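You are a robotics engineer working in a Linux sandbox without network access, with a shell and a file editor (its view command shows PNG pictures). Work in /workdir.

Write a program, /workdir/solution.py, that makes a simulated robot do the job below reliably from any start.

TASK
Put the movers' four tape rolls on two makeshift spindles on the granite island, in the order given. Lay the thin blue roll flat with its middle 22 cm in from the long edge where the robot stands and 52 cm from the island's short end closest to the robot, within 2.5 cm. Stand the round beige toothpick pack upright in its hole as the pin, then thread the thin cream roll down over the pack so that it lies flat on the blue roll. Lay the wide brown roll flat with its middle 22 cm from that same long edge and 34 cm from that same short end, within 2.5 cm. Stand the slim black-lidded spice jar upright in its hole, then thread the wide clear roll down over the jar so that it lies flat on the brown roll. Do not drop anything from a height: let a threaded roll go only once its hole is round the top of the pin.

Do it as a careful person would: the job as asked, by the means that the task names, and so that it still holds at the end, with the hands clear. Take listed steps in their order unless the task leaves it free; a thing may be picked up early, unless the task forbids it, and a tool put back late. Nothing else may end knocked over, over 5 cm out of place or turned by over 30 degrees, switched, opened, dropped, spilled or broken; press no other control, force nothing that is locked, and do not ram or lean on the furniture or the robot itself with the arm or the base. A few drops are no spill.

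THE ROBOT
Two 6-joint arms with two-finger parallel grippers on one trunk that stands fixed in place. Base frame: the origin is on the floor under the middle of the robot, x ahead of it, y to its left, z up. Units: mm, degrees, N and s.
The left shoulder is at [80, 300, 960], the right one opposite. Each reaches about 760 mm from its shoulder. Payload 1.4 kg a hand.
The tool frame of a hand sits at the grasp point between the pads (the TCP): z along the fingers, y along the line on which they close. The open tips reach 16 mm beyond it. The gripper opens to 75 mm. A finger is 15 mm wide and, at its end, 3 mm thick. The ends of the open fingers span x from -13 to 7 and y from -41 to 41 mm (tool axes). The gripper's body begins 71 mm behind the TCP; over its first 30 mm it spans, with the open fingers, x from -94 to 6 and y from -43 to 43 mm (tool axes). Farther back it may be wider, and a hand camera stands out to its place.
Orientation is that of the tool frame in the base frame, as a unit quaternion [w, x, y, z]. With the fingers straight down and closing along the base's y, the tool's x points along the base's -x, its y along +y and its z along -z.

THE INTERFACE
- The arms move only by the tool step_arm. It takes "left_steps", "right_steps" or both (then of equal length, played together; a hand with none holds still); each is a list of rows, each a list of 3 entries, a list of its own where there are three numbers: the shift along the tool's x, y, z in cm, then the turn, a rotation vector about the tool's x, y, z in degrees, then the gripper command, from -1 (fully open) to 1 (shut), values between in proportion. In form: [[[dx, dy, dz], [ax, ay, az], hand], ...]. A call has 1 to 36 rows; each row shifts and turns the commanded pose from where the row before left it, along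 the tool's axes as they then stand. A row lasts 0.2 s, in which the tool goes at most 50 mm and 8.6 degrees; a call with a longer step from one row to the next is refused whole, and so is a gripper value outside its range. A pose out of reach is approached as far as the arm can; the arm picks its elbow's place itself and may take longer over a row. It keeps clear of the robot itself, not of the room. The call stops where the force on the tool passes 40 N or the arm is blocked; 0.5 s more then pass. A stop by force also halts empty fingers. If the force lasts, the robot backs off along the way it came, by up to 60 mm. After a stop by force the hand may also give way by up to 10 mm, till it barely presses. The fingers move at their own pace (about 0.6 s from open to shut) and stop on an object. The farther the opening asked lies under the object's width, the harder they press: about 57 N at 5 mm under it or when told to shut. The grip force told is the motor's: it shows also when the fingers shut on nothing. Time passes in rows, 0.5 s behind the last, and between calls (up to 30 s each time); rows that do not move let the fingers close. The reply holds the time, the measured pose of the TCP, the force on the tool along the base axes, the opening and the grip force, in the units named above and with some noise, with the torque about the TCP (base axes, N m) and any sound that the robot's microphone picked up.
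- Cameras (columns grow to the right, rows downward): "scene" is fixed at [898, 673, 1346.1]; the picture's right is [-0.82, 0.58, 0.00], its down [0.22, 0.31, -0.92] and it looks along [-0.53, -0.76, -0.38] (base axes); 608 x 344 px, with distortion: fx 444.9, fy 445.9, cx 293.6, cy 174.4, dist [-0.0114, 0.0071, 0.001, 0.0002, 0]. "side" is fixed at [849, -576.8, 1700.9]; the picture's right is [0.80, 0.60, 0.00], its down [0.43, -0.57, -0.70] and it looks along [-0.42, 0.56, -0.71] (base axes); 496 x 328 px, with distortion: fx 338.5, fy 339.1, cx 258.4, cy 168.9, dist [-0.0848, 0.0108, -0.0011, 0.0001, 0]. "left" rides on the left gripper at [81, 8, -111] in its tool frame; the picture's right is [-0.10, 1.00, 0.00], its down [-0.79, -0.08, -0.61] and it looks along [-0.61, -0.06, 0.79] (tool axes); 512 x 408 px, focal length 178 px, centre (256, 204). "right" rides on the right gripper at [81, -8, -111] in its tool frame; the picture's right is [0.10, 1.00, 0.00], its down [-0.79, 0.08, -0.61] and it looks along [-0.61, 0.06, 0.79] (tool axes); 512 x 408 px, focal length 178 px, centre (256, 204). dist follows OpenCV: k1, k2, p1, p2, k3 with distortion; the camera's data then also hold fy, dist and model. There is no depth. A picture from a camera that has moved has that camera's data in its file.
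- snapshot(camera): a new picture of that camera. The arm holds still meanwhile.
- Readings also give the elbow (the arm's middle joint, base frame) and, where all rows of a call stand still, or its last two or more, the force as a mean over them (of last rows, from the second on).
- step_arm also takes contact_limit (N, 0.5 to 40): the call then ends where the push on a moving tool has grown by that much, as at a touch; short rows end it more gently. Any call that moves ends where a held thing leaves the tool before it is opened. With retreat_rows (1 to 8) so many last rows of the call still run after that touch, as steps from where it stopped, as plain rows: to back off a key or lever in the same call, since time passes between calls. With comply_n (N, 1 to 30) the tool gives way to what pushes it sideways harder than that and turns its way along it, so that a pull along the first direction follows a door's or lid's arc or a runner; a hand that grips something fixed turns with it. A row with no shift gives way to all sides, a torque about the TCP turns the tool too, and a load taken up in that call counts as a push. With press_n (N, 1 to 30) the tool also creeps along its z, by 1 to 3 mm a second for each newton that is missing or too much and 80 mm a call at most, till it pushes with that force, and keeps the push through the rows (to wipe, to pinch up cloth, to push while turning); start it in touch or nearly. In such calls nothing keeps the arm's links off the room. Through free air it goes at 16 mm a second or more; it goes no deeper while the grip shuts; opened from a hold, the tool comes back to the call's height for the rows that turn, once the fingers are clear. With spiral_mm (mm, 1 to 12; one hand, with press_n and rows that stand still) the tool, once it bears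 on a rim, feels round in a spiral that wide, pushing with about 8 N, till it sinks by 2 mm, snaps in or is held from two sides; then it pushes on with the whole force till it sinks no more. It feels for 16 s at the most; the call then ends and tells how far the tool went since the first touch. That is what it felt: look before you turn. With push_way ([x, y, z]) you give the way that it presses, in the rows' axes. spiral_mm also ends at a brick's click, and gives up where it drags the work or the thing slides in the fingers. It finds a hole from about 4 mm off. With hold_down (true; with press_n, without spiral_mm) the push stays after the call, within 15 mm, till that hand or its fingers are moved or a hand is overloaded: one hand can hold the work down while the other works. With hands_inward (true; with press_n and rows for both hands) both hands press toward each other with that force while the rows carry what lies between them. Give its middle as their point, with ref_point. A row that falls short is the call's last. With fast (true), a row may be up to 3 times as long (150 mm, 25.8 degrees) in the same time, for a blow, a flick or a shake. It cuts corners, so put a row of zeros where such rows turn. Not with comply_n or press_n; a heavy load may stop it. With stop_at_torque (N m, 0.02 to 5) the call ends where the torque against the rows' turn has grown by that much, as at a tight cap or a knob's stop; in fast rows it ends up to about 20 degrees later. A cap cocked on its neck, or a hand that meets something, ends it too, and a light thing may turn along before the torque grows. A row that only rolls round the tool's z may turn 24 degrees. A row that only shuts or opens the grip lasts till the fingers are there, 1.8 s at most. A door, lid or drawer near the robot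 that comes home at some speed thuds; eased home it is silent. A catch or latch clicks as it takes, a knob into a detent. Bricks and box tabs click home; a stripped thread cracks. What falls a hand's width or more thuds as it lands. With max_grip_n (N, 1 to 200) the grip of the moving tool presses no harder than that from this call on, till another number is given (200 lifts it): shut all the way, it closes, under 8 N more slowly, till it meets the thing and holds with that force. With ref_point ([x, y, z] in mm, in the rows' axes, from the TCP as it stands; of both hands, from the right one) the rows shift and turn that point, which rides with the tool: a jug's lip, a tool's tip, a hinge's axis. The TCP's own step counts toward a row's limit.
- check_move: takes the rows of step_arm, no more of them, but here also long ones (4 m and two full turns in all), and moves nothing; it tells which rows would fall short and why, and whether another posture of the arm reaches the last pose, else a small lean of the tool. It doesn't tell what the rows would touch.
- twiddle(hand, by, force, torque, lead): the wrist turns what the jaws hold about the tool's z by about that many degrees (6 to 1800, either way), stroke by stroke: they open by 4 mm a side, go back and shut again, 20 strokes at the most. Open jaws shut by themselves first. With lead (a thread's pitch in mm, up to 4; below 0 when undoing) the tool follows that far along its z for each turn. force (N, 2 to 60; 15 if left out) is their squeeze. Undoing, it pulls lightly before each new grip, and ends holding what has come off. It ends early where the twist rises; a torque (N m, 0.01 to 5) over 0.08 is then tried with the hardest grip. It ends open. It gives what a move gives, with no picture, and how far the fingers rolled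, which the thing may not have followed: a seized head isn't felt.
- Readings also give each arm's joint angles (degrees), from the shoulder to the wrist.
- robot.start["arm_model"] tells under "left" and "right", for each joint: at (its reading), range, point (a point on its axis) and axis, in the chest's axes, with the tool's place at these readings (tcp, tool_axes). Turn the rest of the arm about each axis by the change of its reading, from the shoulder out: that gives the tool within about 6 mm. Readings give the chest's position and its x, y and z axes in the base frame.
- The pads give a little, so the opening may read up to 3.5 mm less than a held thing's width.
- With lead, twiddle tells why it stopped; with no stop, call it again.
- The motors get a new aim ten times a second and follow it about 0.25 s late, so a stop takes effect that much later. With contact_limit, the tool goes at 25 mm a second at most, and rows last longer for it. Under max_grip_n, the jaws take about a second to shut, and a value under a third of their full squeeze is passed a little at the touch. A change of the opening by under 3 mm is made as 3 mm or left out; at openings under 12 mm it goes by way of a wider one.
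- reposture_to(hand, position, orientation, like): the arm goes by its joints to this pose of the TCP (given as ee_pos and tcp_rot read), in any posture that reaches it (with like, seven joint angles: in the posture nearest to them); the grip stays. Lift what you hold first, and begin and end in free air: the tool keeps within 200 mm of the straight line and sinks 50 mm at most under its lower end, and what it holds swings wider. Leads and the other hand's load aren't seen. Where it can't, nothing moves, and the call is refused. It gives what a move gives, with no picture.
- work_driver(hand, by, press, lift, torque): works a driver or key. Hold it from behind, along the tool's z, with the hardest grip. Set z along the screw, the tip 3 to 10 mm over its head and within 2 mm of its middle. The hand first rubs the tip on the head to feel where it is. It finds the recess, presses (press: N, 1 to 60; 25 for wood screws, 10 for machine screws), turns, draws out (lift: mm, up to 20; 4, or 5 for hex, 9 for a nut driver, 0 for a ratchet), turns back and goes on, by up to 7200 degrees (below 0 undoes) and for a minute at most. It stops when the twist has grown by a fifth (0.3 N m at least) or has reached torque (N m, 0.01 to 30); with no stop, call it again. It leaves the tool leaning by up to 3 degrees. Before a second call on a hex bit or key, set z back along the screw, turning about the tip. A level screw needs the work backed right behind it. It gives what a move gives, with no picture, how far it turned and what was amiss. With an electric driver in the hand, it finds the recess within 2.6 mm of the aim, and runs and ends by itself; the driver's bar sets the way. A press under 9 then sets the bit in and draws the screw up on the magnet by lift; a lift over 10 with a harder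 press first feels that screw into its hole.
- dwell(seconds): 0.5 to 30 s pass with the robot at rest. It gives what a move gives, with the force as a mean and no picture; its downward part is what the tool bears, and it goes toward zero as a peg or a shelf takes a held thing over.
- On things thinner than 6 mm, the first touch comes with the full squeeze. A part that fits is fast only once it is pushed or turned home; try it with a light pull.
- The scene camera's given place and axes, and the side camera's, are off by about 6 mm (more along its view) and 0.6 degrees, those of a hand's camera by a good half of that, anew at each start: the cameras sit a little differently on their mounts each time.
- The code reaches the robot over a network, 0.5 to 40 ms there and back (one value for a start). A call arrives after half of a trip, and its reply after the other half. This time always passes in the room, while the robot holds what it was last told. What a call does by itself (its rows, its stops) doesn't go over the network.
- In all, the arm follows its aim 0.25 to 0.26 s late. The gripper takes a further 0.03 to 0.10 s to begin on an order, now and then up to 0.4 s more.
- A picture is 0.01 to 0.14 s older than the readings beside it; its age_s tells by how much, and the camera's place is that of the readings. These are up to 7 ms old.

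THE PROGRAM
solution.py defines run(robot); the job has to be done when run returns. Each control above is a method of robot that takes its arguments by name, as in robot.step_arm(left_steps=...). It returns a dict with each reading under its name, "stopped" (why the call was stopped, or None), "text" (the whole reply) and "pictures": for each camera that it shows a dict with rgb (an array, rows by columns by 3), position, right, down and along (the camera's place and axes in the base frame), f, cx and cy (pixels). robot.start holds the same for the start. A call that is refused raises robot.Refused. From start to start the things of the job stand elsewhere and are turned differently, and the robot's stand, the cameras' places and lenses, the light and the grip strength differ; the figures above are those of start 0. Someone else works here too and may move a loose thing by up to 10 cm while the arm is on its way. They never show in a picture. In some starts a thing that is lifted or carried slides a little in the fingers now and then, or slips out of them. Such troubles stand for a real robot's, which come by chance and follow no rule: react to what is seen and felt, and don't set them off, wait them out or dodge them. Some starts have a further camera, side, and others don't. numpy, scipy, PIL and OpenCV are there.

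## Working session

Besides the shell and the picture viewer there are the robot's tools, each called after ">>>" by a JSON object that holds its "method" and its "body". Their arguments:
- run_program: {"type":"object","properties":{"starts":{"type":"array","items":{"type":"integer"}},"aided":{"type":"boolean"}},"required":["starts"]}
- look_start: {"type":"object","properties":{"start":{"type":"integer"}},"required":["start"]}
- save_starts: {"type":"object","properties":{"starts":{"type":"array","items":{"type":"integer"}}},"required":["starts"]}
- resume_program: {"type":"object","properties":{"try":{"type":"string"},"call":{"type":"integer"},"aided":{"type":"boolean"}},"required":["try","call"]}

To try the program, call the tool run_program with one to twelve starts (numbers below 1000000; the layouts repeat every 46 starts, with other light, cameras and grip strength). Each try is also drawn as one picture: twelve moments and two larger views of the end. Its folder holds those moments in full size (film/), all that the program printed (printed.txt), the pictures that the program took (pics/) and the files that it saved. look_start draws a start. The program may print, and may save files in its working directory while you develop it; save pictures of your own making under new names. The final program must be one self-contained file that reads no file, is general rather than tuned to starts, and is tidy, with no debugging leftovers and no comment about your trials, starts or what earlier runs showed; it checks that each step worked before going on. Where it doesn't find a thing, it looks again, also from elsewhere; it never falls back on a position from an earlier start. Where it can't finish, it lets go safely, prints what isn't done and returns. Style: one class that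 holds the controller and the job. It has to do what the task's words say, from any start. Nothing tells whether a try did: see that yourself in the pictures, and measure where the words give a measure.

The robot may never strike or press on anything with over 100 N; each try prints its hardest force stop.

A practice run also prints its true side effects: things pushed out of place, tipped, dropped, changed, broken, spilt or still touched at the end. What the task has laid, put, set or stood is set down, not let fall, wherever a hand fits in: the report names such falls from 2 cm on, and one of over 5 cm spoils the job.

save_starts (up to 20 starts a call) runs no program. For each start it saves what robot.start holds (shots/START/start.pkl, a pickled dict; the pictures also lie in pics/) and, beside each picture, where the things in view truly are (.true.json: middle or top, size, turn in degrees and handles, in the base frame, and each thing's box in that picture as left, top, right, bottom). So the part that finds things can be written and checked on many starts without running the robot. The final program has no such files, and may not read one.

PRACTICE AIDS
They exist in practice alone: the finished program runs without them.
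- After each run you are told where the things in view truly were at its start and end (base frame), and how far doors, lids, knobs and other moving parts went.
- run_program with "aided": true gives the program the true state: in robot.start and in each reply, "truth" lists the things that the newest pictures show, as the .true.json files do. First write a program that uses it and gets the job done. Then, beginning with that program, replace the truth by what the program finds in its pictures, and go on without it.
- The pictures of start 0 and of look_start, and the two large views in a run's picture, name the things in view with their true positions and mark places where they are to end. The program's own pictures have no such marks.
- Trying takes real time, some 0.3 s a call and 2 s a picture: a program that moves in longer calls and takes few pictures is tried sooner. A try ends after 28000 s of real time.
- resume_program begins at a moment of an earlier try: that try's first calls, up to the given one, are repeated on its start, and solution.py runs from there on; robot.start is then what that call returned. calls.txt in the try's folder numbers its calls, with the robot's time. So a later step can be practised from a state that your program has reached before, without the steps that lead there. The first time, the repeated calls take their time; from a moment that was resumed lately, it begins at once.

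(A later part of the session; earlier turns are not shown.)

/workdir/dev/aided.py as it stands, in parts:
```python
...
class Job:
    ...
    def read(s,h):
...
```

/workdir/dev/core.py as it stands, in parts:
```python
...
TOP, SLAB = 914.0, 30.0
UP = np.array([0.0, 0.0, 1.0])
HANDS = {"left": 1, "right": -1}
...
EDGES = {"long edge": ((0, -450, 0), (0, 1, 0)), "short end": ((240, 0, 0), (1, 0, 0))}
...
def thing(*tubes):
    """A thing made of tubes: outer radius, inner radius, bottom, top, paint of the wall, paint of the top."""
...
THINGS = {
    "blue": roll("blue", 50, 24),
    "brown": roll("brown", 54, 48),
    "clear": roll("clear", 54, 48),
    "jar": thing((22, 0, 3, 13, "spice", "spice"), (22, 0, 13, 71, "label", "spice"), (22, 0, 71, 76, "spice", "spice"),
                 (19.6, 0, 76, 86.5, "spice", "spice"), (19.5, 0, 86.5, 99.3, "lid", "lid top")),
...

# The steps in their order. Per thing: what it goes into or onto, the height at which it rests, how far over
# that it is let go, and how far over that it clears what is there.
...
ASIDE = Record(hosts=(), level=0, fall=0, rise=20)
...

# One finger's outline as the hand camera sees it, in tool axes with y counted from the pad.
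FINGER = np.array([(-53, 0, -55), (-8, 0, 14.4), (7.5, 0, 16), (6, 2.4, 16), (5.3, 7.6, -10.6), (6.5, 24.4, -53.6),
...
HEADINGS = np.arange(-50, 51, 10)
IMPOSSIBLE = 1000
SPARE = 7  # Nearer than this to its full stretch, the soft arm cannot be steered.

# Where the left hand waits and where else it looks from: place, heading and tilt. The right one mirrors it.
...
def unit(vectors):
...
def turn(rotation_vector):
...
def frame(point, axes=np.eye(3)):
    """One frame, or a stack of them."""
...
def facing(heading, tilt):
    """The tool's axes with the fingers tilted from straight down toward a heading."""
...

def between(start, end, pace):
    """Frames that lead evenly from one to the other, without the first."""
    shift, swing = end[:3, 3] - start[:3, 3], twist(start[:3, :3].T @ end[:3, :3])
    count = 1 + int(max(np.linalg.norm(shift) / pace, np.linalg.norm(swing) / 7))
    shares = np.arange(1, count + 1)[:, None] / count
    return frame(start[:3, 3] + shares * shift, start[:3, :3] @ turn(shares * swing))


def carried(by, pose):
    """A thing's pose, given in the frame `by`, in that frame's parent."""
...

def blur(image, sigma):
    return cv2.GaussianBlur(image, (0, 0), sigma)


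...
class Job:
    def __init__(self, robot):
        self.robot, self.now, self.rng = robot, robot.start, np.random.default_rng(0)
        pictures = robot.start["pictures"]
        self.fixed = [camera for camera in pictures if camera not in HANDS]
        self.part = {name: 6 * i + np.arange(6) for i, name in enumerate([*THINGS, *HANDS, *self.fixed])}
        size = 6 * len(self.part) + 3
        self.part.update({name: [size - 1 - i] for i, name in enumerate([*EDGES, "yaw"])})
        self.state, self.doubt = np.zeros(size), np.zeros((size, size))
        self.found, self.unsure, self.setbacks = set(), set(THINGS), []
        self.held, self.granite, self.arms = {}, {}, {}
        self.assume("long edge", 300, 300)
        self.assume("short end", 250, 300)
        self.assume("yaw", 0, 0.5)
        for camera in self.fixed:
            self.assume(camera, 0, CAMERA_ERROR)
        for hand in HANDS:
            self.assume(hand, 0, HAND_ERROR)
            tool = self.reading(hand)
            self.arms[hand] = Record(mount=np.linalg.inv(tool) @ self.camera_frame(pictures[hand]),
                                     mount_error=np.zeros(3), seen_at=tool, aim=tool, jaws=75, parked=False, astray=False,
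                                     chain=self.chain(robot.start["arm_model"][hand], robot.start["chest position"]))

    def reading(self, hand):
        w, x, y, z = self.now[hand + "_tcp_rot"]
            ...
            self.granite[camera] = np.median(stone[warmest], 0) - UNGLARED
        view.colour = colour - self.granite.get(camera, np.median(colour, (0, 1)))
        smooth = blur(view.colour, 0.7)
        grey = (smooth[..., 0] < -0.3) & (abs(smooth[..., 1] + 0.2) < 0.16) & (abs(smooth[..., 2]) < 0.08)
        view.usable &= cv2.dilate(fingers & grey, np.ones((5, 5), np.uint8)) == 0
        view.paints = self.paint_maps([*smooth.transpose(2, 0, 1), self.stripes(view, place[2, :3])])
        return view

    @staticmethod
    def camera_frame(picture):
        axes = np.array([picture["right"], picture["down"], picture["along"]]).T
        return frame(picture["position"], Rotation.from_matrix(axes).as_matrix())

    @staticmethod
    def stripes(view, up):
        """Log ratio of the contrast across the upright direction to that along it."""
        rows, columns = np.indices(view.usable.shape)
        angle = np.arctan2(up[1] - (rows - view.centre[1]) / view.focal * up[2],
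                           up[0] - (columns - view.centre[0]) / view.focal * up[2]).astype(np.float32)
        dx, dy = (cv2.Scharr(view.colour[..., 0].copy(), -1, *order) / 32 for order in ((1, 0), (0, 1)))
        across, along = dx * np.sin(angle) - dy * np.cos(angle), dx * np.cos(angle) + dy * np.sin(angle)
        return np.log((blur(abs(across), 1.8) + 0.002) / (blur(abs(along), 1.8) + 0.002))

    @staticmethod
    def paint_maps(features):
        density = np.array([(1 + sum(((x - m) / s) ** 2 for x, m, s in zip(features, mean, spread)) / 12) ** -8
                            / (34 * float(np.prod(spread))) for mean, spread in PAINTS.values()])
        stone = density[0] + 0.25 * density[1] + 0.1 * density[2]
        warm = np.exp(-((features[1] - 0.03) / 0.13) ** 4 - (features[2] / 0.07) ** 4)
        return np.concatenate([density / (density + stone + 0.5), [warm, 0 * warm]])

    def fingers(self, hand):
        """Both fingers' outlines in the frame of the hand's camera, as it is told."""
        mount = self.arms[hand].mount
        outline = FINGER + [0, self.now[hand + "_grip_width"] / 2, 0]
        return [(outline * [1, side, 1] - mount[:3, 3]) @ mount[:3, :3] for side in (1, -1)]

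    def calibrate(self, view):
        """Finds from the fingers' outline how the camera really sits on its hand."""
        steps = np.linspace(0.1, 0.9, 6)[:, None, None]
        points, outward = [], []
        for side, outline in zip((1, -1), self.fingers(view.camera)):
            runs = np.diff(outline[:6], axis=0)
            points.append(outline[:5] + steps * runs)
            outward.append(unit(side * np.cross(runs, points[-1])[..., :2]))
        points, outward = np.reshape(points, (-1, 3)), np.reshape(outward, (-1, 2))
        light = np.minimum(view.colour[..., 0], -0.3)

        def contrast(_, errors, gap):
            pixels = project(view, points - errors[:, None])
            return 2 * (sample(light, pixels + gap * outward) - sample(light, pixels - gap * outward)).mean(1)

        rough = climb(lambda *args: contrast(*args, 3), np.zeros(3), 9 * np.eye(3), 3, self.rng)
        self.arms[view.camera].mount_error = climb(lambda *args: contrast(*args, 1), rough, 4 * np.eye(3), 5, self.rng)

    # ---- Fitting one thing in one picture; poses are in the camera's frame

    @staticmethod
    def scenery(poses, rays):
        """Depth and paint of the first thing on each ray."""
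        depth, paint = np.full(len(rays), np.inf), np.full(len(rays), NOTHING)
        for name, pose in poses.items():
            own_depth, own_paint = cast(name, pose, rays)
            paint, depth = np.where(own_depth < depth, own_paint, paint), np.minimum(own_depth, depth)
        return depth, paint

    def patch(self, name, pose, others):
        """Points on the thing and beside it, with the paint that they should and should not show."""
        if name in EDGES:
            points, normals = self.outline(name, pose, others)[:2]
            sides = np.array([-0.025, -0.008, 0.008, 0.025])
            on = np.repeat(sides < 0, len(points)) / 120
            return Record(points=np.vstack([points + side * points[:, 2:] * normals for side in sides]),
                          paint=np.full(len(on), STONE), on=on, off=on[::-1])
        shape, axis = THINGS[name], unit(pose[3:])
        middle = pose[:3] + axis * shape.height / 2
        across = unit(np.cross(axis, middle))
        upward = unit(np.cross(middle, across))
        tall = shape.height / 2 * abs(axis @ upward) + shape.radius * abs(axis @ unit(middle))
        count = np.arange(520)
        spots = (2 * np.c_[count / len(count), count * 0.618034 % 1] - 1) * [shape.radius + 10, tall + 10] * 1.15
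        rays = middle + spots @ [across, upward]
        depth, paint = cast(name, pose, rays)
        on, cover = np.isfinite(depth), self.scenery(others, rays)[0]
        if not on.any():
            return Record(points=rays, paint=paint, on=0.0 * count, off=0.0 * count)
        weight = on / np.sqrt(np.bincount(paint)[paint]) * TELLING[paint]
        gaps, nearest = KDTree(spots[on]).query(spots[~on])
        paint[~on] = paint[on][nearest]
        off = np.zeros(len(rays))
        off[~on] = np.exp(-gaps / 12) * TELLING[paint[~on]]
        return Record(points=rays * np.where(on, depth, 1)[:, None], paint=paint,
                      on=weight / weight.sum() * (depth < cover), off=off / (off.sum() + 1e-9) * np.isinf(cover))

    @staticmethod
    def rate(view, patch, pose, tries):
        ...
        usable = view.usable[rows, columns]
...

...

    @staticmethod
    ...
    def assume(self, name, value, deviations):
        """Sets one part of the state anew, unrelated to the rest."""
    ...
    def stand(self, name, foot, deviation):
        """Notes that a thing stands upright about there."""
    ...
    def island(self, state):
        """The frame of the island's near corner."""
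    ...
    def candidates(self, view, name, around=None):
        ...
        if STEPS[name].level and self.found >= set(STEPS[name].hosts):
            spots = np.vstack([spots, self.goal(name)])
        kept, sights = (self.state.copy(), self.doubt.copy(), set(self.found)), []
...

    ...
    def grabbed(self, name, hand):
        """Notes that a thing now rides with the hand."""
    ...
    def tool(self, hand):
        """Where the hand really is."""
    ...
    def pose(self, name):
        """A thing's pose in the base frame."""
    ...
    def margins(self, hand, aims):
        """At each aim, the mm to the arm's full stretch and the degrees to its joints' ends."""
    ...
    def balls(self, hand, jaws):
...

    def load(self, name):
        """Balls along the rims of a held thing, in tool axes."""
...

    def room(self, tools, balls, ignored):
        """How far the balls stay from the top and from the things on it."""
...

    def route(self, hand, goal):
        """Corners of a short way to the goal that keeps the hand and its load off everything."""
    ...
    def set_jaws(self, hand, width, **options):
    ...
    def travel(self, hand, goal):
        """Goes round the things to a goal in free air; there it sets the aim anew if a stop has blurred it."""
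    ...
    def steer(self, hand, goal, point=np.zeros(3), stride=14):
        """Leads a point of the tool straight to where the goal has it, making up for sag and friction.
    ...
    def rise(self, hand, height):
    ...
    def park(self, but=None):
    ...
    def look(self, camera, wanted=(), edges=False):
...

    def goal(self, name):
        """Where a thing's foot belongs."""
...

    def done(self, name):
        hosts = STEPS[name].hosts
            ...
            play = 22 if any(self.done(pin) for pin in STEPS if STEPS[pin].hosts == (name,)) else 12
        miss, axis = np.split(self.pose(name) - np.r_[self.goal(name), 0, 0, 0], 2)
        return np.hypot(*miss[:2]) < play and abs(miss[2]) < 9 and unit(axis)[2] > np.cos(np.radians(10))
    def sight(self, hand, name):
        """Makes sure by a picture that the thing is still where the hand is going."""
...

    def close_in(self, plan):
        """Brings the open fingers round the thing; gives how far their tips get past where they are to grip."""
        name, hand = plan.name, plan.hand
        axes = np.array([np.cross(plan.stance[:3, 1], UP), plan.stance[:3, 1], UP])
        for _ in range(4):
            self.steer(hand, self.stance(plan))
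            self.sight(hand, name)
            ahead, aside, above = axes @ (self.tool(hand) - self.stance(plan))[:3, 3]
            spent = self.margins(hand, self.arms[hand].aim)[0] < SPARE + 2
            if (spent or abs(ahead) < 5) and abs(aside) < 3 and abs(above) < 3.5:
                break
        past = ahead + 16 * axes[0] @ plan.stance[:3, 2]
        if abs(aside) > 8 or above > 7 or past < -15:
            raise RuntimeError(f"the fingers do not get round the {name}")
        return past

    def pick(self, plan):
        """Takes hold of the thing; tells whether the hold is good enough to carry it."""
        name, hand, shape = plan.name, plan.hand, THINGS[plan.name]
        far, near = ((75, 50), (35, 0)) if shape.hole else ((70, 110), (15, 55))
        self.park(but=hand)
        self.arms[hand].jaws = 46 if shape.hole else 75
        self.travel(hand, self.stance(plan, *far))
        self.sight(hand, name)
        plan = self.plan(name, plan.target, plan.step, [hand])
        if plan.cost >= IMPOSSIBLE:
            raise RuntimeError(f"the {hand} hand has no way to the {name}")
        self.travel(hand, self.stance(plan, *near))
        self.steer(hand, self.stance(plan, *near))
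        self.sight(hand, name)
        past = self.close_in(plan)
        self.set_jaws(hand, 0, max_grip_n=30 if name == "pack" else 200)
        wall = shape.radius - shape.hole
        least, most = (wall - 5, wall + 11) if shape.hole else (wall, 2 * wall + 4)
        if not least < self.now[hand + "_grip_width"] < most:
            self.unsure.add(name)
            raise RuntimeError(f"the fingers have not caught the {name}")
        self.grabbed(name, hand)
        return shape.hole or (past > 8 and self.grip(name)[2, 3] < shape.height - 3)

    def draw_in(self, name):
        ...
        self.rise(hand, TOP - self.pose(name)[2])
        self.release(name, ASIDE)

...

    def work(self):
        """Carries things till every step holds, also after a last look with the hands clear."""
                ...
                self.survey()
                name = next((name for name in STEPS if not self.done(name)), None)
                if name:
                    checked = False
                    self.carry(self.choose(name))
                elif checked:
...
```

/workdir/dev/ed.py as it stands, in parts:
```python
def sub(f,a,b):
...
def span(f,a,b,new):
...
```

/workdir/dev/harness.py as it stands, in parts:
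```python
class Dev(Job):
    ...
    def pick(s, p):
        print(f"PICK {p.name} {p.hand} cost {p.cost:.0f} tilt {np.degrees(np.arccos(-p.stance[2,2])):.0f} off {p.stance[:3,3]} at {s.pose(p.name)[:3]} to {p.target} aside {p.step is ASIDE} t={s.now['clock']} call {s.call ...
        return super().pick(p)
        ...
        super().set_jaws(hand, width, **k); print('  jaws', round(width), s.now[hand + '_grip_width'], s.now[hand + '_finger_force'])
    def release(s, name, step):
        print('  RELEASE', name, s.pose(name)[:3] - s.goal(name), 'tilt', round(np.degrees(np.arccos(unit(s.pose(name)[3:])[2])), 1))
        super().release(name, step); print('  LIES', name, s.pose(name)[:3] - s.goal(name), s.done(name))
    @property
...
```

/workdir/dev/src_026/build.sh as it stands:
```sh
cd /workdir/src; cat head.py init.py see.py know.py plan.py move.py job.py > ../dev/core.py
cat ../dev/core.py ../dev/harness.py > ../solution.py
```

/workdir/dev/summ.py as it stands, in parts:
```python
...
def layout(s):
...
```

```bash
cd /workdir/src; export OMP_NUM_THREADS=1; cp -r /workdir/src /workdir/dev/src_027; cp ../dev/harness.py ../dev/src_027/harness_027.py; PYTHONPATH=../dev python - <<'E'
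from ed import *
span('head.py','# The steps in their order.','# One finger\'s outline','''
def placing(name, hosts, spot, rise=20, fall=0, task=None):
    """A step that puts a thing at a spot, counted from under its last host or else from the island's corner.

    At `rise` over the spot the thing clears what is there, and at `fall` over it the hand lets go.
    """
    return Record(name=name, hosts=hosts, spot=spot, level=spot[2], rise=rise, fall=fall, task=task)


STEPS = {step.name: step for step in (
    placing("blue", (), (220, -520, 0), task="lay the blue roll in its place"),
    placing("pack", ("blue",), (0, 0, 0), 38, task="stand the toothpick pack in the blue roll"),
    placing("cream", ("blue", "pack"), (0, 0, 24), 55, 15, task="thread the cream roll over the pack"),
    placing("brown", (), (220, -340, 0), task="lay the brown roll in its place"),
    placing("jar", ("brown",), (0, 0, 0), 62, task="stand the spice jar in the brown roll"),
    placing("clear", ("brown", "jar"), (0, 0, 48), 65, task="thread the clear roll over the jar"))}
SITES = STEPS["blue"], STEPS["brown"]

# A roll is held by its wall and a pin by its body. A roll that overhangs another can be held by its faces, as a
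# hook for a pin that is out of reach. Per hold: the jaws' opening on the way in, how much they open to let go,
# the way in and out as offsets (up, back), and how far the load is pitched forward.
HOLDS = {
    "wall": Record(jaws=46, loose=14, far=(75, 50), near=(35, 0), out=(40, 0), pitch=0),
    "body": Record(jaws=75, loose=25, far=(70, 110), near=(15, 55), out=(40, 0), pitch=0),
    "faces": Record(jaws=75, loose=30, far=(40, 90), near=(0, 45), out=(0, 50), pitch=8),
}

''')
sub('head.py','''def between(''','''def ahead(tools, up=UP):
    """The level direction in which tools point, be their jaws side by side or one over the other."""
    return unit(np.cross(tools[..., :3, 1] + np.cross(up, tools[..., :3, 2]), up))


def between(''')
sub('head.py','''def blur(''','''def cheapest(plans):
    return min(plans, key=lambda plan: plan.cost)


def blur(''')
sub('init.py','''            self.arms[hand] = Record(mount=np.linalg.inv(tool) @ self.camera_frame(pictures[hand]),
                                     mount_error=np.zeros(3), seen_at=tool, aim=tool, jaws=75, parked=False, astray=False,
                                     chain=self.chain(robot.start["arm_model"][hand], robot.start["chest position"]))
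''','''            self.arms[hand] = Record(
                chain=self.chain(robot.start["arm_model"][hand], robot.start["chest position"]),
                mount=np.linalg.inv(tool) @ self.camera_frame(pictures[hand]), mount_error=np.zeros(3),
                seen_at=tool, aim=tool, jaws=75, hold=None, parked=False, astray=False)
''')
sub('know.py','self.goal(name)','self.goal(STEPS[name])')
span('plan.py','    def load(self','    def room(','''    def body(self, name):
        """The frame of a held thing's foot in tool axes."""
        foot, axis = np.split(self.state[self.part[name]], 2)
        axis = unit(axis)
        front = ahead(np.eye(3), axis)
        return frame(foot, np.array([front, np.cross(axis, front), axis]).T)

    def grip(self, name):
        """The tool's frame counted from the foot of the thing that it holds, as that is to be carried."""
        pitch = HOLDS[self.arms[self.held[name]].hold].pitch
        return frame(np.zeros(3), turn([0, pitch, 0])) @ np.linalg.inv(self.body(name))

    def load(self, name):
        """Balls along the rims of a held thing, in tool axes."""
        shape, body, ring = THINGS[name], self.body(name), turn(np.arange(0, 360, 30)[:, None] * UP)[:, :, 0]
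        rims = np.vstack([(shape.radius - 8) * ring + height * UP for height in (10, shape.height - 10)])
        return np.c_[rims @ body[:3, :3].T + body[:3, 3], np.full(len(rims), 10)]

''')
span('plan.py','    @staticmethod\n    def grips(','    def route(','''    @staticmethod
    def grips(name, hold):
        """Ways to take a thing, as tool frames counted from its foot, and their costs.

        The higher the grip, the flatter the hand can lie without its camera meeting the top, and the farther
        it reaches.
        """
        shape, ways = THINGS[name], []
        if hold == "wall":
            for tilt, side in itertools.product(range(20, 57, 3), (1, -1)):
                axes, depth = facing(0, tilt), 12 + shape.height / 8
                tip = [0.35 * depth * np.tan(np.radians(tilt)), side * ((shape.radius + shape.hole) / 2 - 1.5),
                       shape.height - depth]
                ways.append((frame(tip - axes @ [3, 0, 16], axes), 0.2 * tilt))
        elif hold == "body":
            for tilt in range(28, 93, 2):
                axes = facing(0, tilt)
                tip, deep = -axes[2] @ [7, 0, 16], 14 if name == "pack" else 6 - 10 * axes[2, 2]
                ways += [(frame((shape.height - depth) * UP, axes), 0.2 * tilt + extra)
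                         for depth, extra in ((deep, 0), (11 - tip, 20), (7 - tip, 45))]
        else:
            for side in (1, -1):
                axes = facing(0, 90 - HOLDS[hold].pitch) @ turn(90 * side * UP)
                ways.append((frame([14 - shape.radius, 0, shape.height / 2] - axes @ [0, 0, 16], axes), 0.0))
        return map(np.array, zip(*ways))

    @staticmethod
    def backed(tools, up, back=0):
        """Tools raised, and drawn back against their heading."""
        return frame(up * UP - back * ahead(tools)) @ tools

    def stance(self, plan, up=0, back=0):
        return self.backed(frame(self.pose(plan.name)[:3]) @ plan.stance, up, back)

    def stances(self, hand, name, hold, grips, step=None):
        """For each grip the heading's turn and the cost of taking the thing, or of putting it where a step says."""
        foot = self.goal(step) if step else self.pose(name)[:3]
        outward, jaws, ignored = self.outward(hand, foot), HOLDS[hold].jaws, [name]
        if step and hold == "wall":
            jaws, ignored = 24, [name, *step.hosts]
        turns = turn((np.degrees(np.arctan2(outward[1], outward[0])) + HEADINGS)[:, None] * UP)
        way = [(step.fall, 0), (step.rise + 5, 0)] if step else [(0, 0), HOLDS[hold].near]
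        path = np.stack([self.backed(frame(foot, turns)[:, None] @ grips, *offset) for offset in way])
        reach, room = self.reach(hand, path).min(0), self.room(path, self.balls(hand, jaws), ignored).min(0)
        held = name in self.held
        barred = (reach < (-30 if held or hold == "body" else -10)) | (room < (-2 if held else 3))
        cost = (0.05 * abs(HEADINGS[:, None]) + 0.04 * np.maximum(25 - reach, 0) ** 2 + 4 * np.maximum(-reach, 0)
                + 0.04 * np.maximum(25 - room, 0) ** 2 + IMPOSSIBLE * barred)
        return turns[cost.argmin(0)], cost.min(0) + IMPOSSIBLE * bool(step and self.gap(step) < 8)

    def goal(self, step):
        """Where a step puts the foot of its thing."""
        origin = frame(np.r_[self.pose(step.hosts[-1])[:2], TOP]) if step.hosts else self.island(self.state)
        return carried(origin, np.r_[step.spot, UP])[:3]

    def gap(self, step):
        """How far from the others a step puts its thing."""
        foot, others = self.goal(step), self.found & set(THINGS) - {step.name, *step.hosts}
        return min((np.hypot(*(self.pose(other)[:2] - foot[:2])) - THINGS[other].radius for other in others),
                   default=np.inf) - THINGS[step.name].radius

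    def plan(self, steps, hands=HANDS, hold=None):
        """The cheapest hand and grip that take a thing through some steps."""
        name, plans = steps[0].name, []
        hold = hold or ("wall" if THINGS[name].hole else "body")
        grips, own_costs = self.grips(name, hold)
        leftward = self.pose(name)[1] - np.mean([self.goal(site)[1] for site in SITES])
        for hand in hands:
            turns, costs = self.stances(hand, name, hold, grips)
            costs += own_costs + sum(self.stances(hand, name, hold, grips, step)[1] for step in steps)
            costs += 4 * (grips[:, 1, 3] * leftward > 44 * 200)
            costs += self.rng.uniform(0, min(len(self.setbacks), 4), len(costs))
            best = costs.argmin()
            plans.append(Record(name=name, hand=hand, hold=hold, steps=steps, cost=costs[best],
                                stance=frame(np.zeros(3), turns[best]) @ grips[best]))
        return cheapest(plans)

    def ahead_of(self, step, sequel):
        """The plan for a step that only prepares another, with the cost of both."""
        plan, part, kept = self.plan([step]), self.part[step.name], self.pose(step.name)
        if plan.cost < IMPOSSIBLE:
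            self.state[part] = np.r_[self.goal(step), UP]
            plan.cost += 15 + sequel().cost
            self.state[part] = kept
        return plan

    def asides(self, name):
        """Steps that set a thing aside at a free place."""
        steps = [placing(name, (), (x, y, 0)) for x in (80, 150, 220) for y in range(-740, -79, 60)]
        return [step for step in steps if self.gap(step) > 35
                and all(np.linalg.norm(np.subtract(step.spot, site.spot)) > 140 for site in SITES)]

    def perch(self, hand):
        """The step that lays the clear roll on the brown one, with an overhang toward an arm."""
        return placing("clear", ("brown",), 48 * UP - 24 * self.outward(hand, self.pose("brown")[:3]), fall=4)

    def approach(self, step):
        """The plan for a step itself or, if its pin stands too far off, the next one toward hooking that."""
        direct, foot = self.plan([step]), self.pose(step.name)[:3]
        distance, hand = min((np.hypot(*(foot - arm.chain.base)[:2]), hand) for hand, arm in self.arms.items())
        if direct.hold != "body" or distance < FAR:
            return direct
        nooses = [placing("clear", (step.name,), 28 * UP - way * self.outward(hand, foot), THINGS[step.name].height - 10)
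                  for way in (0, distance - FAR + 35)]

        def hooking():
            plan = self.plan([*nooses, self.perch(hand)], [hand], "faces")
            plan.cost += max(40 - 20 * len(self.setbacks), 0)
            return plan

        return cheapest([direct, hooking(), self.ahead_of(self.perch(hand), hooking)])

    def choose(self, step):
        """The next carry toward a step; it may be one that sets the step's thing or an obstacle aside."""
        best = self.approach(step)
        for other in list(STEPS)[list(STEPS).index(step.name):]:
            for aside in self.asides(other) if best.cost > 50 else ():
                best = cheapest([best, self.ahead_of(aside, lambda: self.approach(step))])
        if best.cost >= IMPOSSIBLE:
            self.unsure.add(step.name)
            raise RuntimeError(f"the {step.name} is out of reach or hemmed in")
        return best

''')
sub('head.py','IMPOSSIBLE = 1000\n','IMPOSSIBLE = 1000\nFAR = 715  # Up to this far from its first joint, an arm takes a pin with ease.\n')
span('job.py','    def goal(self','    def done(','')
sub('job.py','np.r_[self.goal(name), 0, 0, 0]','np.r_[self.goal(STEPS[name]), 0, 0, 0]')
span('job.py','    def close_in(','    def work(','''    def close_in(self, plan):
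        """Brings the open fingers round the thing; gives how far their tips get past where they are to grip."""
        name, hand, front = plan.name, plan.hand, ahead(plan.stance)
        for _ in range(4):
            self.steer(hand, self.stance(plan))
            self.sight(hand, name)
            beyond, aside, above = [front, np.cross(UP, front), UP] @ (self.tool(hand) - self.stance(plan))[:3, 3]
            spent = self.margins(hand, self.arms[hand].aim)[0] < SPARE + 2
            if (spent or abs(beyond) < 5) and abs(aside) < 3 and abs(above) < 3.5:
                break
        past = beyond + 16 * front @ plan.stance[:3, 2]
        if abs(aside) > 8 or above > 7 or past < -15:
            raise RuntimeError(f"the fingers do not get round the {name}")
        return past

    def pick(self, plan):
        """Takes hold of the thing; tells whether the hold is good enough to carry it."""
        name, hand, shape, hold = plan.name, plan.hand, THINGS[plan.name], HOLDS[plan.hold]
        self.park(but=hand)
        self.arms[hand].jaws, self.arms[hand].hold = hold.jaws, plan.hold
        self.travel(hand, self.stance(plan, *hold.far))
        self.sight(hand, name)
        plan = self.plan(plan.steps, [hand], plan.hold)
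        if plan.cost >= IMPOSSIBLE:
            raise RuntimeError(f"the {hand} hand has no way to the {name}")
        self.travel(hand, self.stance(plan, *hold.near))
        self.steer(hand, self.stance(plan, *hold.near))
        self.sight(hand, name)
        past = self.close_in(plan)
        self.set_jaws(hand, 0, max_grip_n=30 if name == "pack" else 200)
        size = shape.height if plan.hold == "faces" else shape.radius - shape.hole
        least, most = (size - 7, size + 11) if shape.hole else (size, 2 * size + 4)
        if not least < self.now[hand + "_grip_width"] < most:
            self.unsure.add(name)
            raise RuntimeError(f"the fingers have not caught the {name}")
        self.grabbed(name, hand)
        return shape.hole or (past > 8 and self.grip(name)[2, 3] < shape.height - 3)

    def draw_in(self, name):
        """Brings a pin that only the fingertips hold nearer, just off the top, to be taken anew."""
        hand = self.held[name]
        self.steer(hand, self.backed(self.tool(hand), 10, 5))
        self.steer(hand, self.backed(self.tool(hand), 0, 45))
        self.look(hand, [name])
        self.rise(hand, TOP - self.pose(name)[2])
        self.release(name)

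    def hook(self, noose, drawn):
        """Threads the held roll over a far pin, drags that nearer and lifts the roll off again."""
        hand, (pin,), play = self.held[noose.name], noose.hosts, THINGS[noose.name].hole - THINGS[noose.hosts[0]].radius
        self.lower(noose)
        way = np.subtract(drawn.spot, noose.spot)
        for shift in (way, -play * unit(way)):
            self.steer(hand, frame(shift) @ self.tool(hand), stride=10)
        self.stand(pin, np.r_[self.pose(noose.name)[:2], TOP], 8)
        self.rise(hand, noose.rise)
        self.unsure.add(pin)
        self.look(hand, [pin])

    def carry(self, plan):
        if not self.pick(plan):
            return self.draw_in(plan.name)
        self.rise(plan.hand, 35)
        self.look(plan.hand, [plan.name])
        if plan.hold == "faces":
            self.hook(*plan.steps[:2])
        self.put(plan.steps[-1])

    def fitting(self, step):
        """The heading's turn and the cost of a step for a thing as it is held."""
        hand = self.held[step.name]
        turns, costs = self.stances(hand, step.name, self.arms[hand].hold, self.grip(step.name)[None], step)
        return turns[0], costs[0]

    def check_place(self, step):
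        if any(host in self.unsure or (step.task and not self.done(host)) for host in step.hosts):
            raise RuntimeError(f"the place for the {step.name} is not as it was")
        if self.fitting(step)[1] >= IMPOSSIBLE:
            raise RuntimeError(f"the {step.name} cannot be put down as it is held")

    def lower(self, step):
        """Brings the held thing over its place, lines it up by pictures and lowers it."""
        self.check_place(step)
        name, hand, heading = step.name, self.held[step.name], self.fitting(step)[0]
        finger_room = heading[:, 1] * np.sign(self.grip(name)[1, 3]) * (3 if step.task and step.level else 0)
        in_hand, place = lambda: self.state[self.part[name]][:3], lambda: self.goal(step) + finger_room
        stance = lambda height: frame(place() + height * UP, heading) @ self.grip(name)
        self.travel(hand, stance(step.rise + 8))
        looks = (self.look(camera, step.hosts[:1]) for camera in (hand, *self.fixed))
        if not any(seen & set(step.hosts) or not step.hosts for seen in looks):
            self.unsure |= set(step.hosts)
        for attempt in range(5):
            self.check_place(step)
            self.steer(hand, stance(step.rise), in_hand())
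            seen = self.look(hand, [name])
            if name in seen and np.hypot(*(self.pose(name)[:2] - place()[:2])) < 2.6 + 0.6 * attempt:
                break
        else:
            raise RuntimeError(f"the {name} does not line up")
        for _ in range(3):
            self.steer(hand, stance(step.fall), in_hand(), 9)
            self.look(hand)
            miss = self.pose(name)[:3] - place() - step.fall * UP
            if miss[2] < 5 and np.hypot(*miss[:2]) < 6:
                break
        if miss[2] > 10:
            raise RuntimeError(f"the {name} does not go down")

    def put(self, step):
        self.lower(step)
        self.release(step.name, step.level, threaded=step.task and step.level)

    def release(self, name, level=0, threaded=False):
        """Opens the fingers, draws them out and sees how the thing lies."""
        foot, hand = np.r_[self.pose(name)[:2], TOP + level], self.held.pop(name)
        hold = HOLDS[self.arms[hand].hold]
        self.assume(name, np.r_[foot, UP], [5, 5, 5, 0.07, 0.07, 0])
        self.unsure.add(name)
        self.set_jaws(hand, self.now[hand + "_grip_width"] + (7 if threaded else hold.loose))
        self.steer(hand, self.backed(self.tool(hand), *hold.out), stride=25)
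        self.travel(hand, self.backed(self.tool(hand), 20, 45))
        if name in self.look(hand, [name]) and self.done(name):
            self.stand(name, np.r_[self.pose(name)[:2], foot[2]], 2.5)

    def recover(self):
        """Gets the hands clear after a setback, and sets a held thing aside."""
        for hand, arm in self.arms.items():
            if not arm.parked:
                empty, arm.astray = hand not in self.held.values(), True
                if empty and arm.jaws == 0:
                    self.set_jaws(hand, self.now[hand + "_grip_width"] + 20)
                if empty and arm.hold == "faces":
                    self.steer(hand, self.backed(self.tool(hand), *HOLDS["faces"].out))
                self.rise(hand, np.clip(TOP + 140 - self.tool(hand)[2, 3], 0, 50))
        for name, hand in list(self.held.items()):
            self.look(hand, [name])
            cost = lambda step: self.fitting(step)[1] + 0.1 * np.linalg.norm(self.goal(step) - self.pose(name)[:3])
            self.put(self.perch(hand) if self.arms[hand].hold == "faces" else min(self.asides(name), key=cost))

''')
sub('job.py','''                name = next((name for name in STEPS if not self.done(name)), None)
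                if name:
                    checked = False
                    self.carry(self.choose(name))''','''                step = next((step for step in STEPS.values() if not self.done(step.name)), None)
                if step:
                    checked = False
                    self.carry(self.choose(step))''')
sub('job.py','self.release(name, ASIDE)','self.release(name)')
E
cd ../dev; python - <<'E'
s=open('harness.py').read()
s=s.replace('''to {p.target} aside {p.step is ASIDE} t=''','''to {s.goal(p.steps[0])} {p.hold} aside {not p.steps[0].task} t=''')
s=s.replace('''    def release(s, name, step):''','''    def release(s, name, *a, **k):''').replace('s.goal(name)','s.goal(STEPS[name])').replace('super().release(name, step)','super().release(name, *a, **k)')
open('harness.py','w').write(s)
E
cat > p1.py <<'E'
import sys,time,pickle,numpy as np
from core import *
from summ import layout
np.set_printoptions(precision=0,suppress=True,linewidth=200)
def job(s):
    j=Job(Record(start=pickle.load(open(f'../shots/{s}/start.pkl','rb')))); o=layout(s)
    for n in THINGS: j.stand(n,np.r_[o[n],TOP],1)
    j.assume('long edge',o['corner'][0],1); j.assume('short end',o['corner'][1],1); j.found|=set(EDGES); j.unsure=set()
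    return j
def play(j,upto=None):
    out=''
    for _ in range(14):
        n=next((n for n in STEPS if not j.done(n)),None)
        if not n or n==upto: break
        try: p=j.choose(STEPS[n])
        except RuntimeError as e: out+=' FAIL '+str(e); break
        st=p.steps[-1]
        out+=f" {p.name}{'HOOK' if p.hold=='faces' else '^' if st.hosts and not st.task else '*'+str(j.goal(st)[:2]) if not st.task else ''} {p.hand[0]}{np.degrees(np.arccos(-p.stance[2,2])):.0f}"+f"/{p.cost:.0f}"
        if p.hold=='faces':
            pin=st=p.steps[1].hosts[0]; w=p.steps[1].spot*[1,1,0]; j.stand(pin,j.pose(pin)[:3]+w-unit(w)*(38-THINGS[pin].radius),1)
        j.stand(p.name,j.goal(p.steps[-1]),1)
    else: out+=' LOOP'
    return out
def one(s):
    t=time.time(); return f'{s}:'+play(job(s))+f' {time.time()-t:.1f}s'
if __name__=='__main__':
    from multiprocessing import Pool
    with Pool(2) as P: print('\n'.join(P.map(one,[int(a) for a in sys.argv[1:]] or range(34),1)))
E
sh ../src/build.sh; python p1.py
```

```text
0: blue r35/10 pack r56/13 cream r41/9 brown l29/6 jar l50/10 clear l41/8 0.1s
1: blue r26/8 pack r48/13 cream r32/8 brown l35/8 jar l50/10 clear l47/10 0.1s
2: blue r35/10 pack r60/14 cream r41/9 brown l29/6 jar l62/18 clear l41/8 0.1s
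3: blue r23/7 pack r44/12 cream r29/7 brown r38/8 jar l64/14 clear l56/13 0.1s
4: blue r47/12 pack r60/14 cream r53/14 brown l35/7 jar l70/18 clear l47/11 0.1s
5: blue r35/10 pack r48/13 cream r41/9 brown l29/6 jar l60/17 clear l41/8 0.1s
6: blue r38/11 pack r54/13 cream r44/11 brown l41/8 jar l74/19 clear l53/11 0.1s
7: blue r38/11 pack r60/14 cream r44/11 brown l41/8 clear*[460. -70.] l38/142 jar l86/119 clear l53/11 5.0s
8: blue r35/10 pack r52/13 cream r41/9 brown l29/6 jar l56/16 clear l41/8 0.1s
9: blue r35/10 pack r46/12 cream r41/9 brown l29/6 jar l52/10 clear l41/8 0.1s
10: blue r44/11 pack r58/14 cream r50/11 brown l38/8 jar l62/14 clear l50/10 0.1s
11: blue r35/10 pack r58/14 cream r41/9 brown l29/6 jar l54/11 clear l41/8 0.1s
12: blue r32/9 pack r58/15 cream r41/9 brown l50/10 jar l76/15 clear l56/22 0.1s
13: blue r29/9 pack r48/13 cream r38/9 brown l32/6 jar l50/10 clear l44/9 0.1s
14: blue r32/9 pack r58/15 cream r41/9 brown r47/10 jar l84/49 clear l56/22 0.1s
15: blue r32/9 pack r52/16 cream r38/11 brown r41/8 clear*[460.  90.] l44/153 jar l86/129 clear r50/11 4.2s
16: blue r23/7 pack r42/12 cream r35/8 brown r35/7 clear*[ 410. -100.] l32/43 jar l80/22 clear r47/9 2.7s
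17: blue r38/11 pack r64/17 cream r44/11 brown l41/8 clear*[ 460. -130.] l47/72 jar l82/47 clear l53/11 2.7s
18: blue r35/10 pack r62/15 cream r44/10 brown l44/9 jar l76/17 clear l56/12 0.1s
19: blue r26/8 pack r46/12 cream r32/8 brown l35/8 jar l52/10 clear l47/10 0.1s
20: blue l47/12 pack r64/18 cream r53/14 brown l35/7 jar l80/37 clear l47/10 0.2s
21: blue r44/12 pack r52/13 cream r50/12 brown l23/5 jar l50/10 clear l38/8 0.1s
22: blue r44/11 pack r62/14 cream r50/11 brown l38/8 jar l54/11 clear l50/10 0.1s
23: blue r20/7 pack r50/13 cream r41/9 brown r26/6 clear*[410.  40.] l47/78 jar l84/53 clear r41/8 5.7s
24: blue r35/10 pack r62/14 cream r44/10 brown l44/9 jar l80/27 clear l56/12 0.2s
25: blue r35/10 pack r58/14 cream r41/9 brown l29/6 jar l50/10 clear l41/9 0.1s
26: blue r35/10 pack r62/14 cream r41/9 brown l29/6 jar l52/10 clear l41/9 0.1s
27: blue r44/11 pack r64/16 cream r50/11 brown l38/8 jar l64/13 clear l50/10 0.1s
28: blue r29/9 pack r44/12 cream r38/9 brown l32/6 jar l54/11 clear l44/10 0.1s
29: blue r35/10 pack r46/12 cream r41/9 brown l29/6 jar l52/11 clear l41/8 0.1s
30: blue r26/8 pack r58/14 cream r38/9 brown l35/8 jar l72/15 clear l47/11 0.1s
31: blue r26/8 pack r46/12 cream r32/8 brown l35/8 jar l48/10 clear l47/10 0.1s
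32: blue r35/10 pack r58/14 cream r41/9 brown l29/6 jar l52/10 clear l41/8 0.1s
33: blue r44/11 pack r66/28 cream r50/11 brown l38/8 jar l82/33 clear l50/10 0.1s
```

```bash
cd /workdir/dev; export OMP_NUM_THREADS=1; cat > h1.py <<'E'
from p1 import *
np.set_printoptions(precision=0,suppress=True,linewidth=200)
def detail(j,pin,hand):
    foot=j.pose(pin)[:3]; d=np.hypot(*(foot-j.arms[hand].chain.base)[:2])
    perch=j.perch(hand); print('d',round(d),'perch carry',j.plan([perch]).cost.round(), j.plan([perch]).hand)
    j.stand('clear',j.goal(perch),1)
    nooses=[placing("clear",(pin,),28*UP-w*j.outward(hand,foot),THINGS[pin].height-10) for w in (0,d-FAR+35)]
    g,_=j.grips('clear','faces')
    for nm,st in (('pick',None),('noose',nooses[0]),('drawn',nooses[1]),('perch',perch)):
        t,c=j.stances(hand,'clear','faces',g,st); f=j.goal(st) if st else j.pose('clear')[:3]
        for k in (0,1):
            tool=frame(f,t[k])@g[k]
            o=j.outward(hand,f)
            print(nm,k,'cost',c[k].round(),'head',(np.degrees(np.arctan2(t[k][1,0],t[k][0,0])-np.arctan2(o[1],o[0]))).round(),'margins',np.array(j.margins(hand,tool)),'room',j.room(tool,j.balls(hand,75),['clear']).round(),tool[:3,3])
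if __name__=='__main__':
  for s in (7,15):
    j=job(s); print(play(j,'jar')); detail(j,'jar','left')
  j=job(17); print(play(j,'pack')); j.stand('pack',np.array([806,-170,TOP]),1); detail(j,'pack','right')
E
python h1.py
```

```text
 blue r38/11 pack r60/14 cream r44/11 brown l41/8
d 770 perch carry 9.0 left
pick 0 cost 4.0 head 0.0 margins [264.  26.] room 14.0 [526. 119. 988.]
pick 1 cost 4.0 head 0.0 margins [264.  26.] room 14.0 [526. 119. 988.]
noose 0 cost 1029.0 head -0.0 margins [57. 26.] room -2.0 [773. 269. 968.]
noose 1 cost 1029.0 head -0.0 margins [57. 26.] room -2.0 [773. 269. 968.]
drawn 0 cost 1029.0 head 0.0 margins [146.  26.] room -2.0 [684. 273. 968.]
drawn 1 cost 1029.0 head 0.0 margins [146.  26.] room -2.0 [684. 273. 968.]
perch 0 cost 4.0 head 0.0 margins [264.  26.] room 14.0 [526. 119. 988.]
perch 1 cost 4.0 head 0.0 margins [264.  26.] room 14.0 [526. 119. 988.]
 blue r32/9 pack r52/16 cream r38/11 brown r41/8
d 771 perch carry 27.0 left
pick 0 cost 4.0 head 0.0 margins [168.  26.] room 14.0 [536. -62. 988.]
pick 1 cost 4.0 head 0.0 margins [168.  26.] room 14.0 [536. -62. 988.]
noose 0 cost 1029.0 head -0.0 margins [55. 26.] room -2.0 [754. 127. 968.]
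noose 1 cost 1029.0 head -0.0 margins [55. 26.] room -2.0 [754. 127. 968.]
drawn 0 cost 1029.0 head -0.0 margins [146.  26.] room -2.0 [666. 149. 968.]
drawn 1 cost 1029.0 head -0.0 margins [146.  26.] room -2.0 [666. 149. 968.]
perch 0 cost 4.0 head 0.0 margins [168.  26.] room 14.0 [536. -62. 988.]
perch 1 cost 4.0 head 0.0 margins [168.  26.] room 14.0 [536. -62. 988.]
 blue r38/11
d 757 perch carry 9.0 left
pick 0 cost 4.0 head 0.0 margins [214.  26.] room 14.0 [475.  63. 988.]
pick 1 cost 4.0 head 0.0 margins [214.  26.] room 14.0 [475.  63. 988.]
noose 0 cost 1029.0 head 0.0 margins [69. 26.] room -2.0 [ 751. -180.  968.]
noose 1 cost 1030.0 head 10.0 margins [75. 24.] room -2.0 [ 753. -189.  968.]
drawn 0 cost 1041.0 head -20.0 margins [148.  21.] room -7.0 [ 675. -173.  968.]
drawn 1 cost 1030.0 head 10.0 margins [152.  24.] room -2.0 [ 678. -202.  968.]
perch 0 cost 4.0 head 0.0 margins [214.  26.] room 14.0 [475.  63. 988.]
perch 1 cost 4.0 head 0.0 margins [214.  26.] room 14.0 [475.  63. 988.]
```

```bash
cd /workdir; ls runs/026_start110/film | head -20; cat dev/arm_view.py | head -30; python -c "
import cv2,glob
f=sorted(glob.glob('runs/026_start110/film/*')); print(cv2.imread(f[0]).shape, cv2.imread(f[-1]).shape)"
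```

```text
00_0s.png
01_23s.png
02_40s.png
03_61s.png
04_85s.png
05_103s.png
06_129s.png
07_154s.png
08_190s.png
09_224s.png
10_265s.png
11_294s.png
from v import *
R=pickle.load(open('../runs/016_start15/snap.pkl','rb'))
L=load('015_start15'); j,p=restore('',L[48])
S0=pickle.load(open('../shots/15/start.pkl','rb')); M=S0['arm_model']['left']; print(M)
q=np.array(j.now['left_joint angles']); P=np.add(M['point'],S0['chest position']); A=np.array(M['axis'],float); F=np.eye(4); J=[]
for i in range(7):
    J.append((F@np.r_[P[i],1])[:3]); F=F@frame(P[i],turn(A[i]*(q[i]-M['at'][i])))@frame(-P[i])
J.append((F@np.r_[np.add(M['tcp'],S0['chest position']),1])[:3]); print(np.array(J), j.now['left_elbow'])
ims=[]
for c in ['scene','side']:
    r=R[c]; P=r['pictures'][c]
    cam=j.truly(c,j.camera_frame(P),j.state)
    K=np.array([[P['f'],0,P['cx']],[0,P['fy'],P['cy']],[0,0,1]])
    def pr(X):
        X=(np.atleast_2d(X)-cam[:3,3])@cam[:3,:3]; return cv2.projectPoints(X,np.zeros(3),np.zeros(3),K,np.array(P['dist'],float))[0][:,0]
    S=3; im=cv2.resize(np.asarray(P['rgb'])[:,:,::-1],None,fx=S,fy=S,interpolation=cv2.INTER_CUBIC)
    for x in pr(np.array(J)): cv2.circle(im,tuple(((x+.5)*S).astype(int)),4,(0,255,0),-1)
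    ims.append(im)
cv2.imwrite('../view/b.png',ims[1][:520,100:1200])
(400, 640, 3) (400, 640, 3)
```

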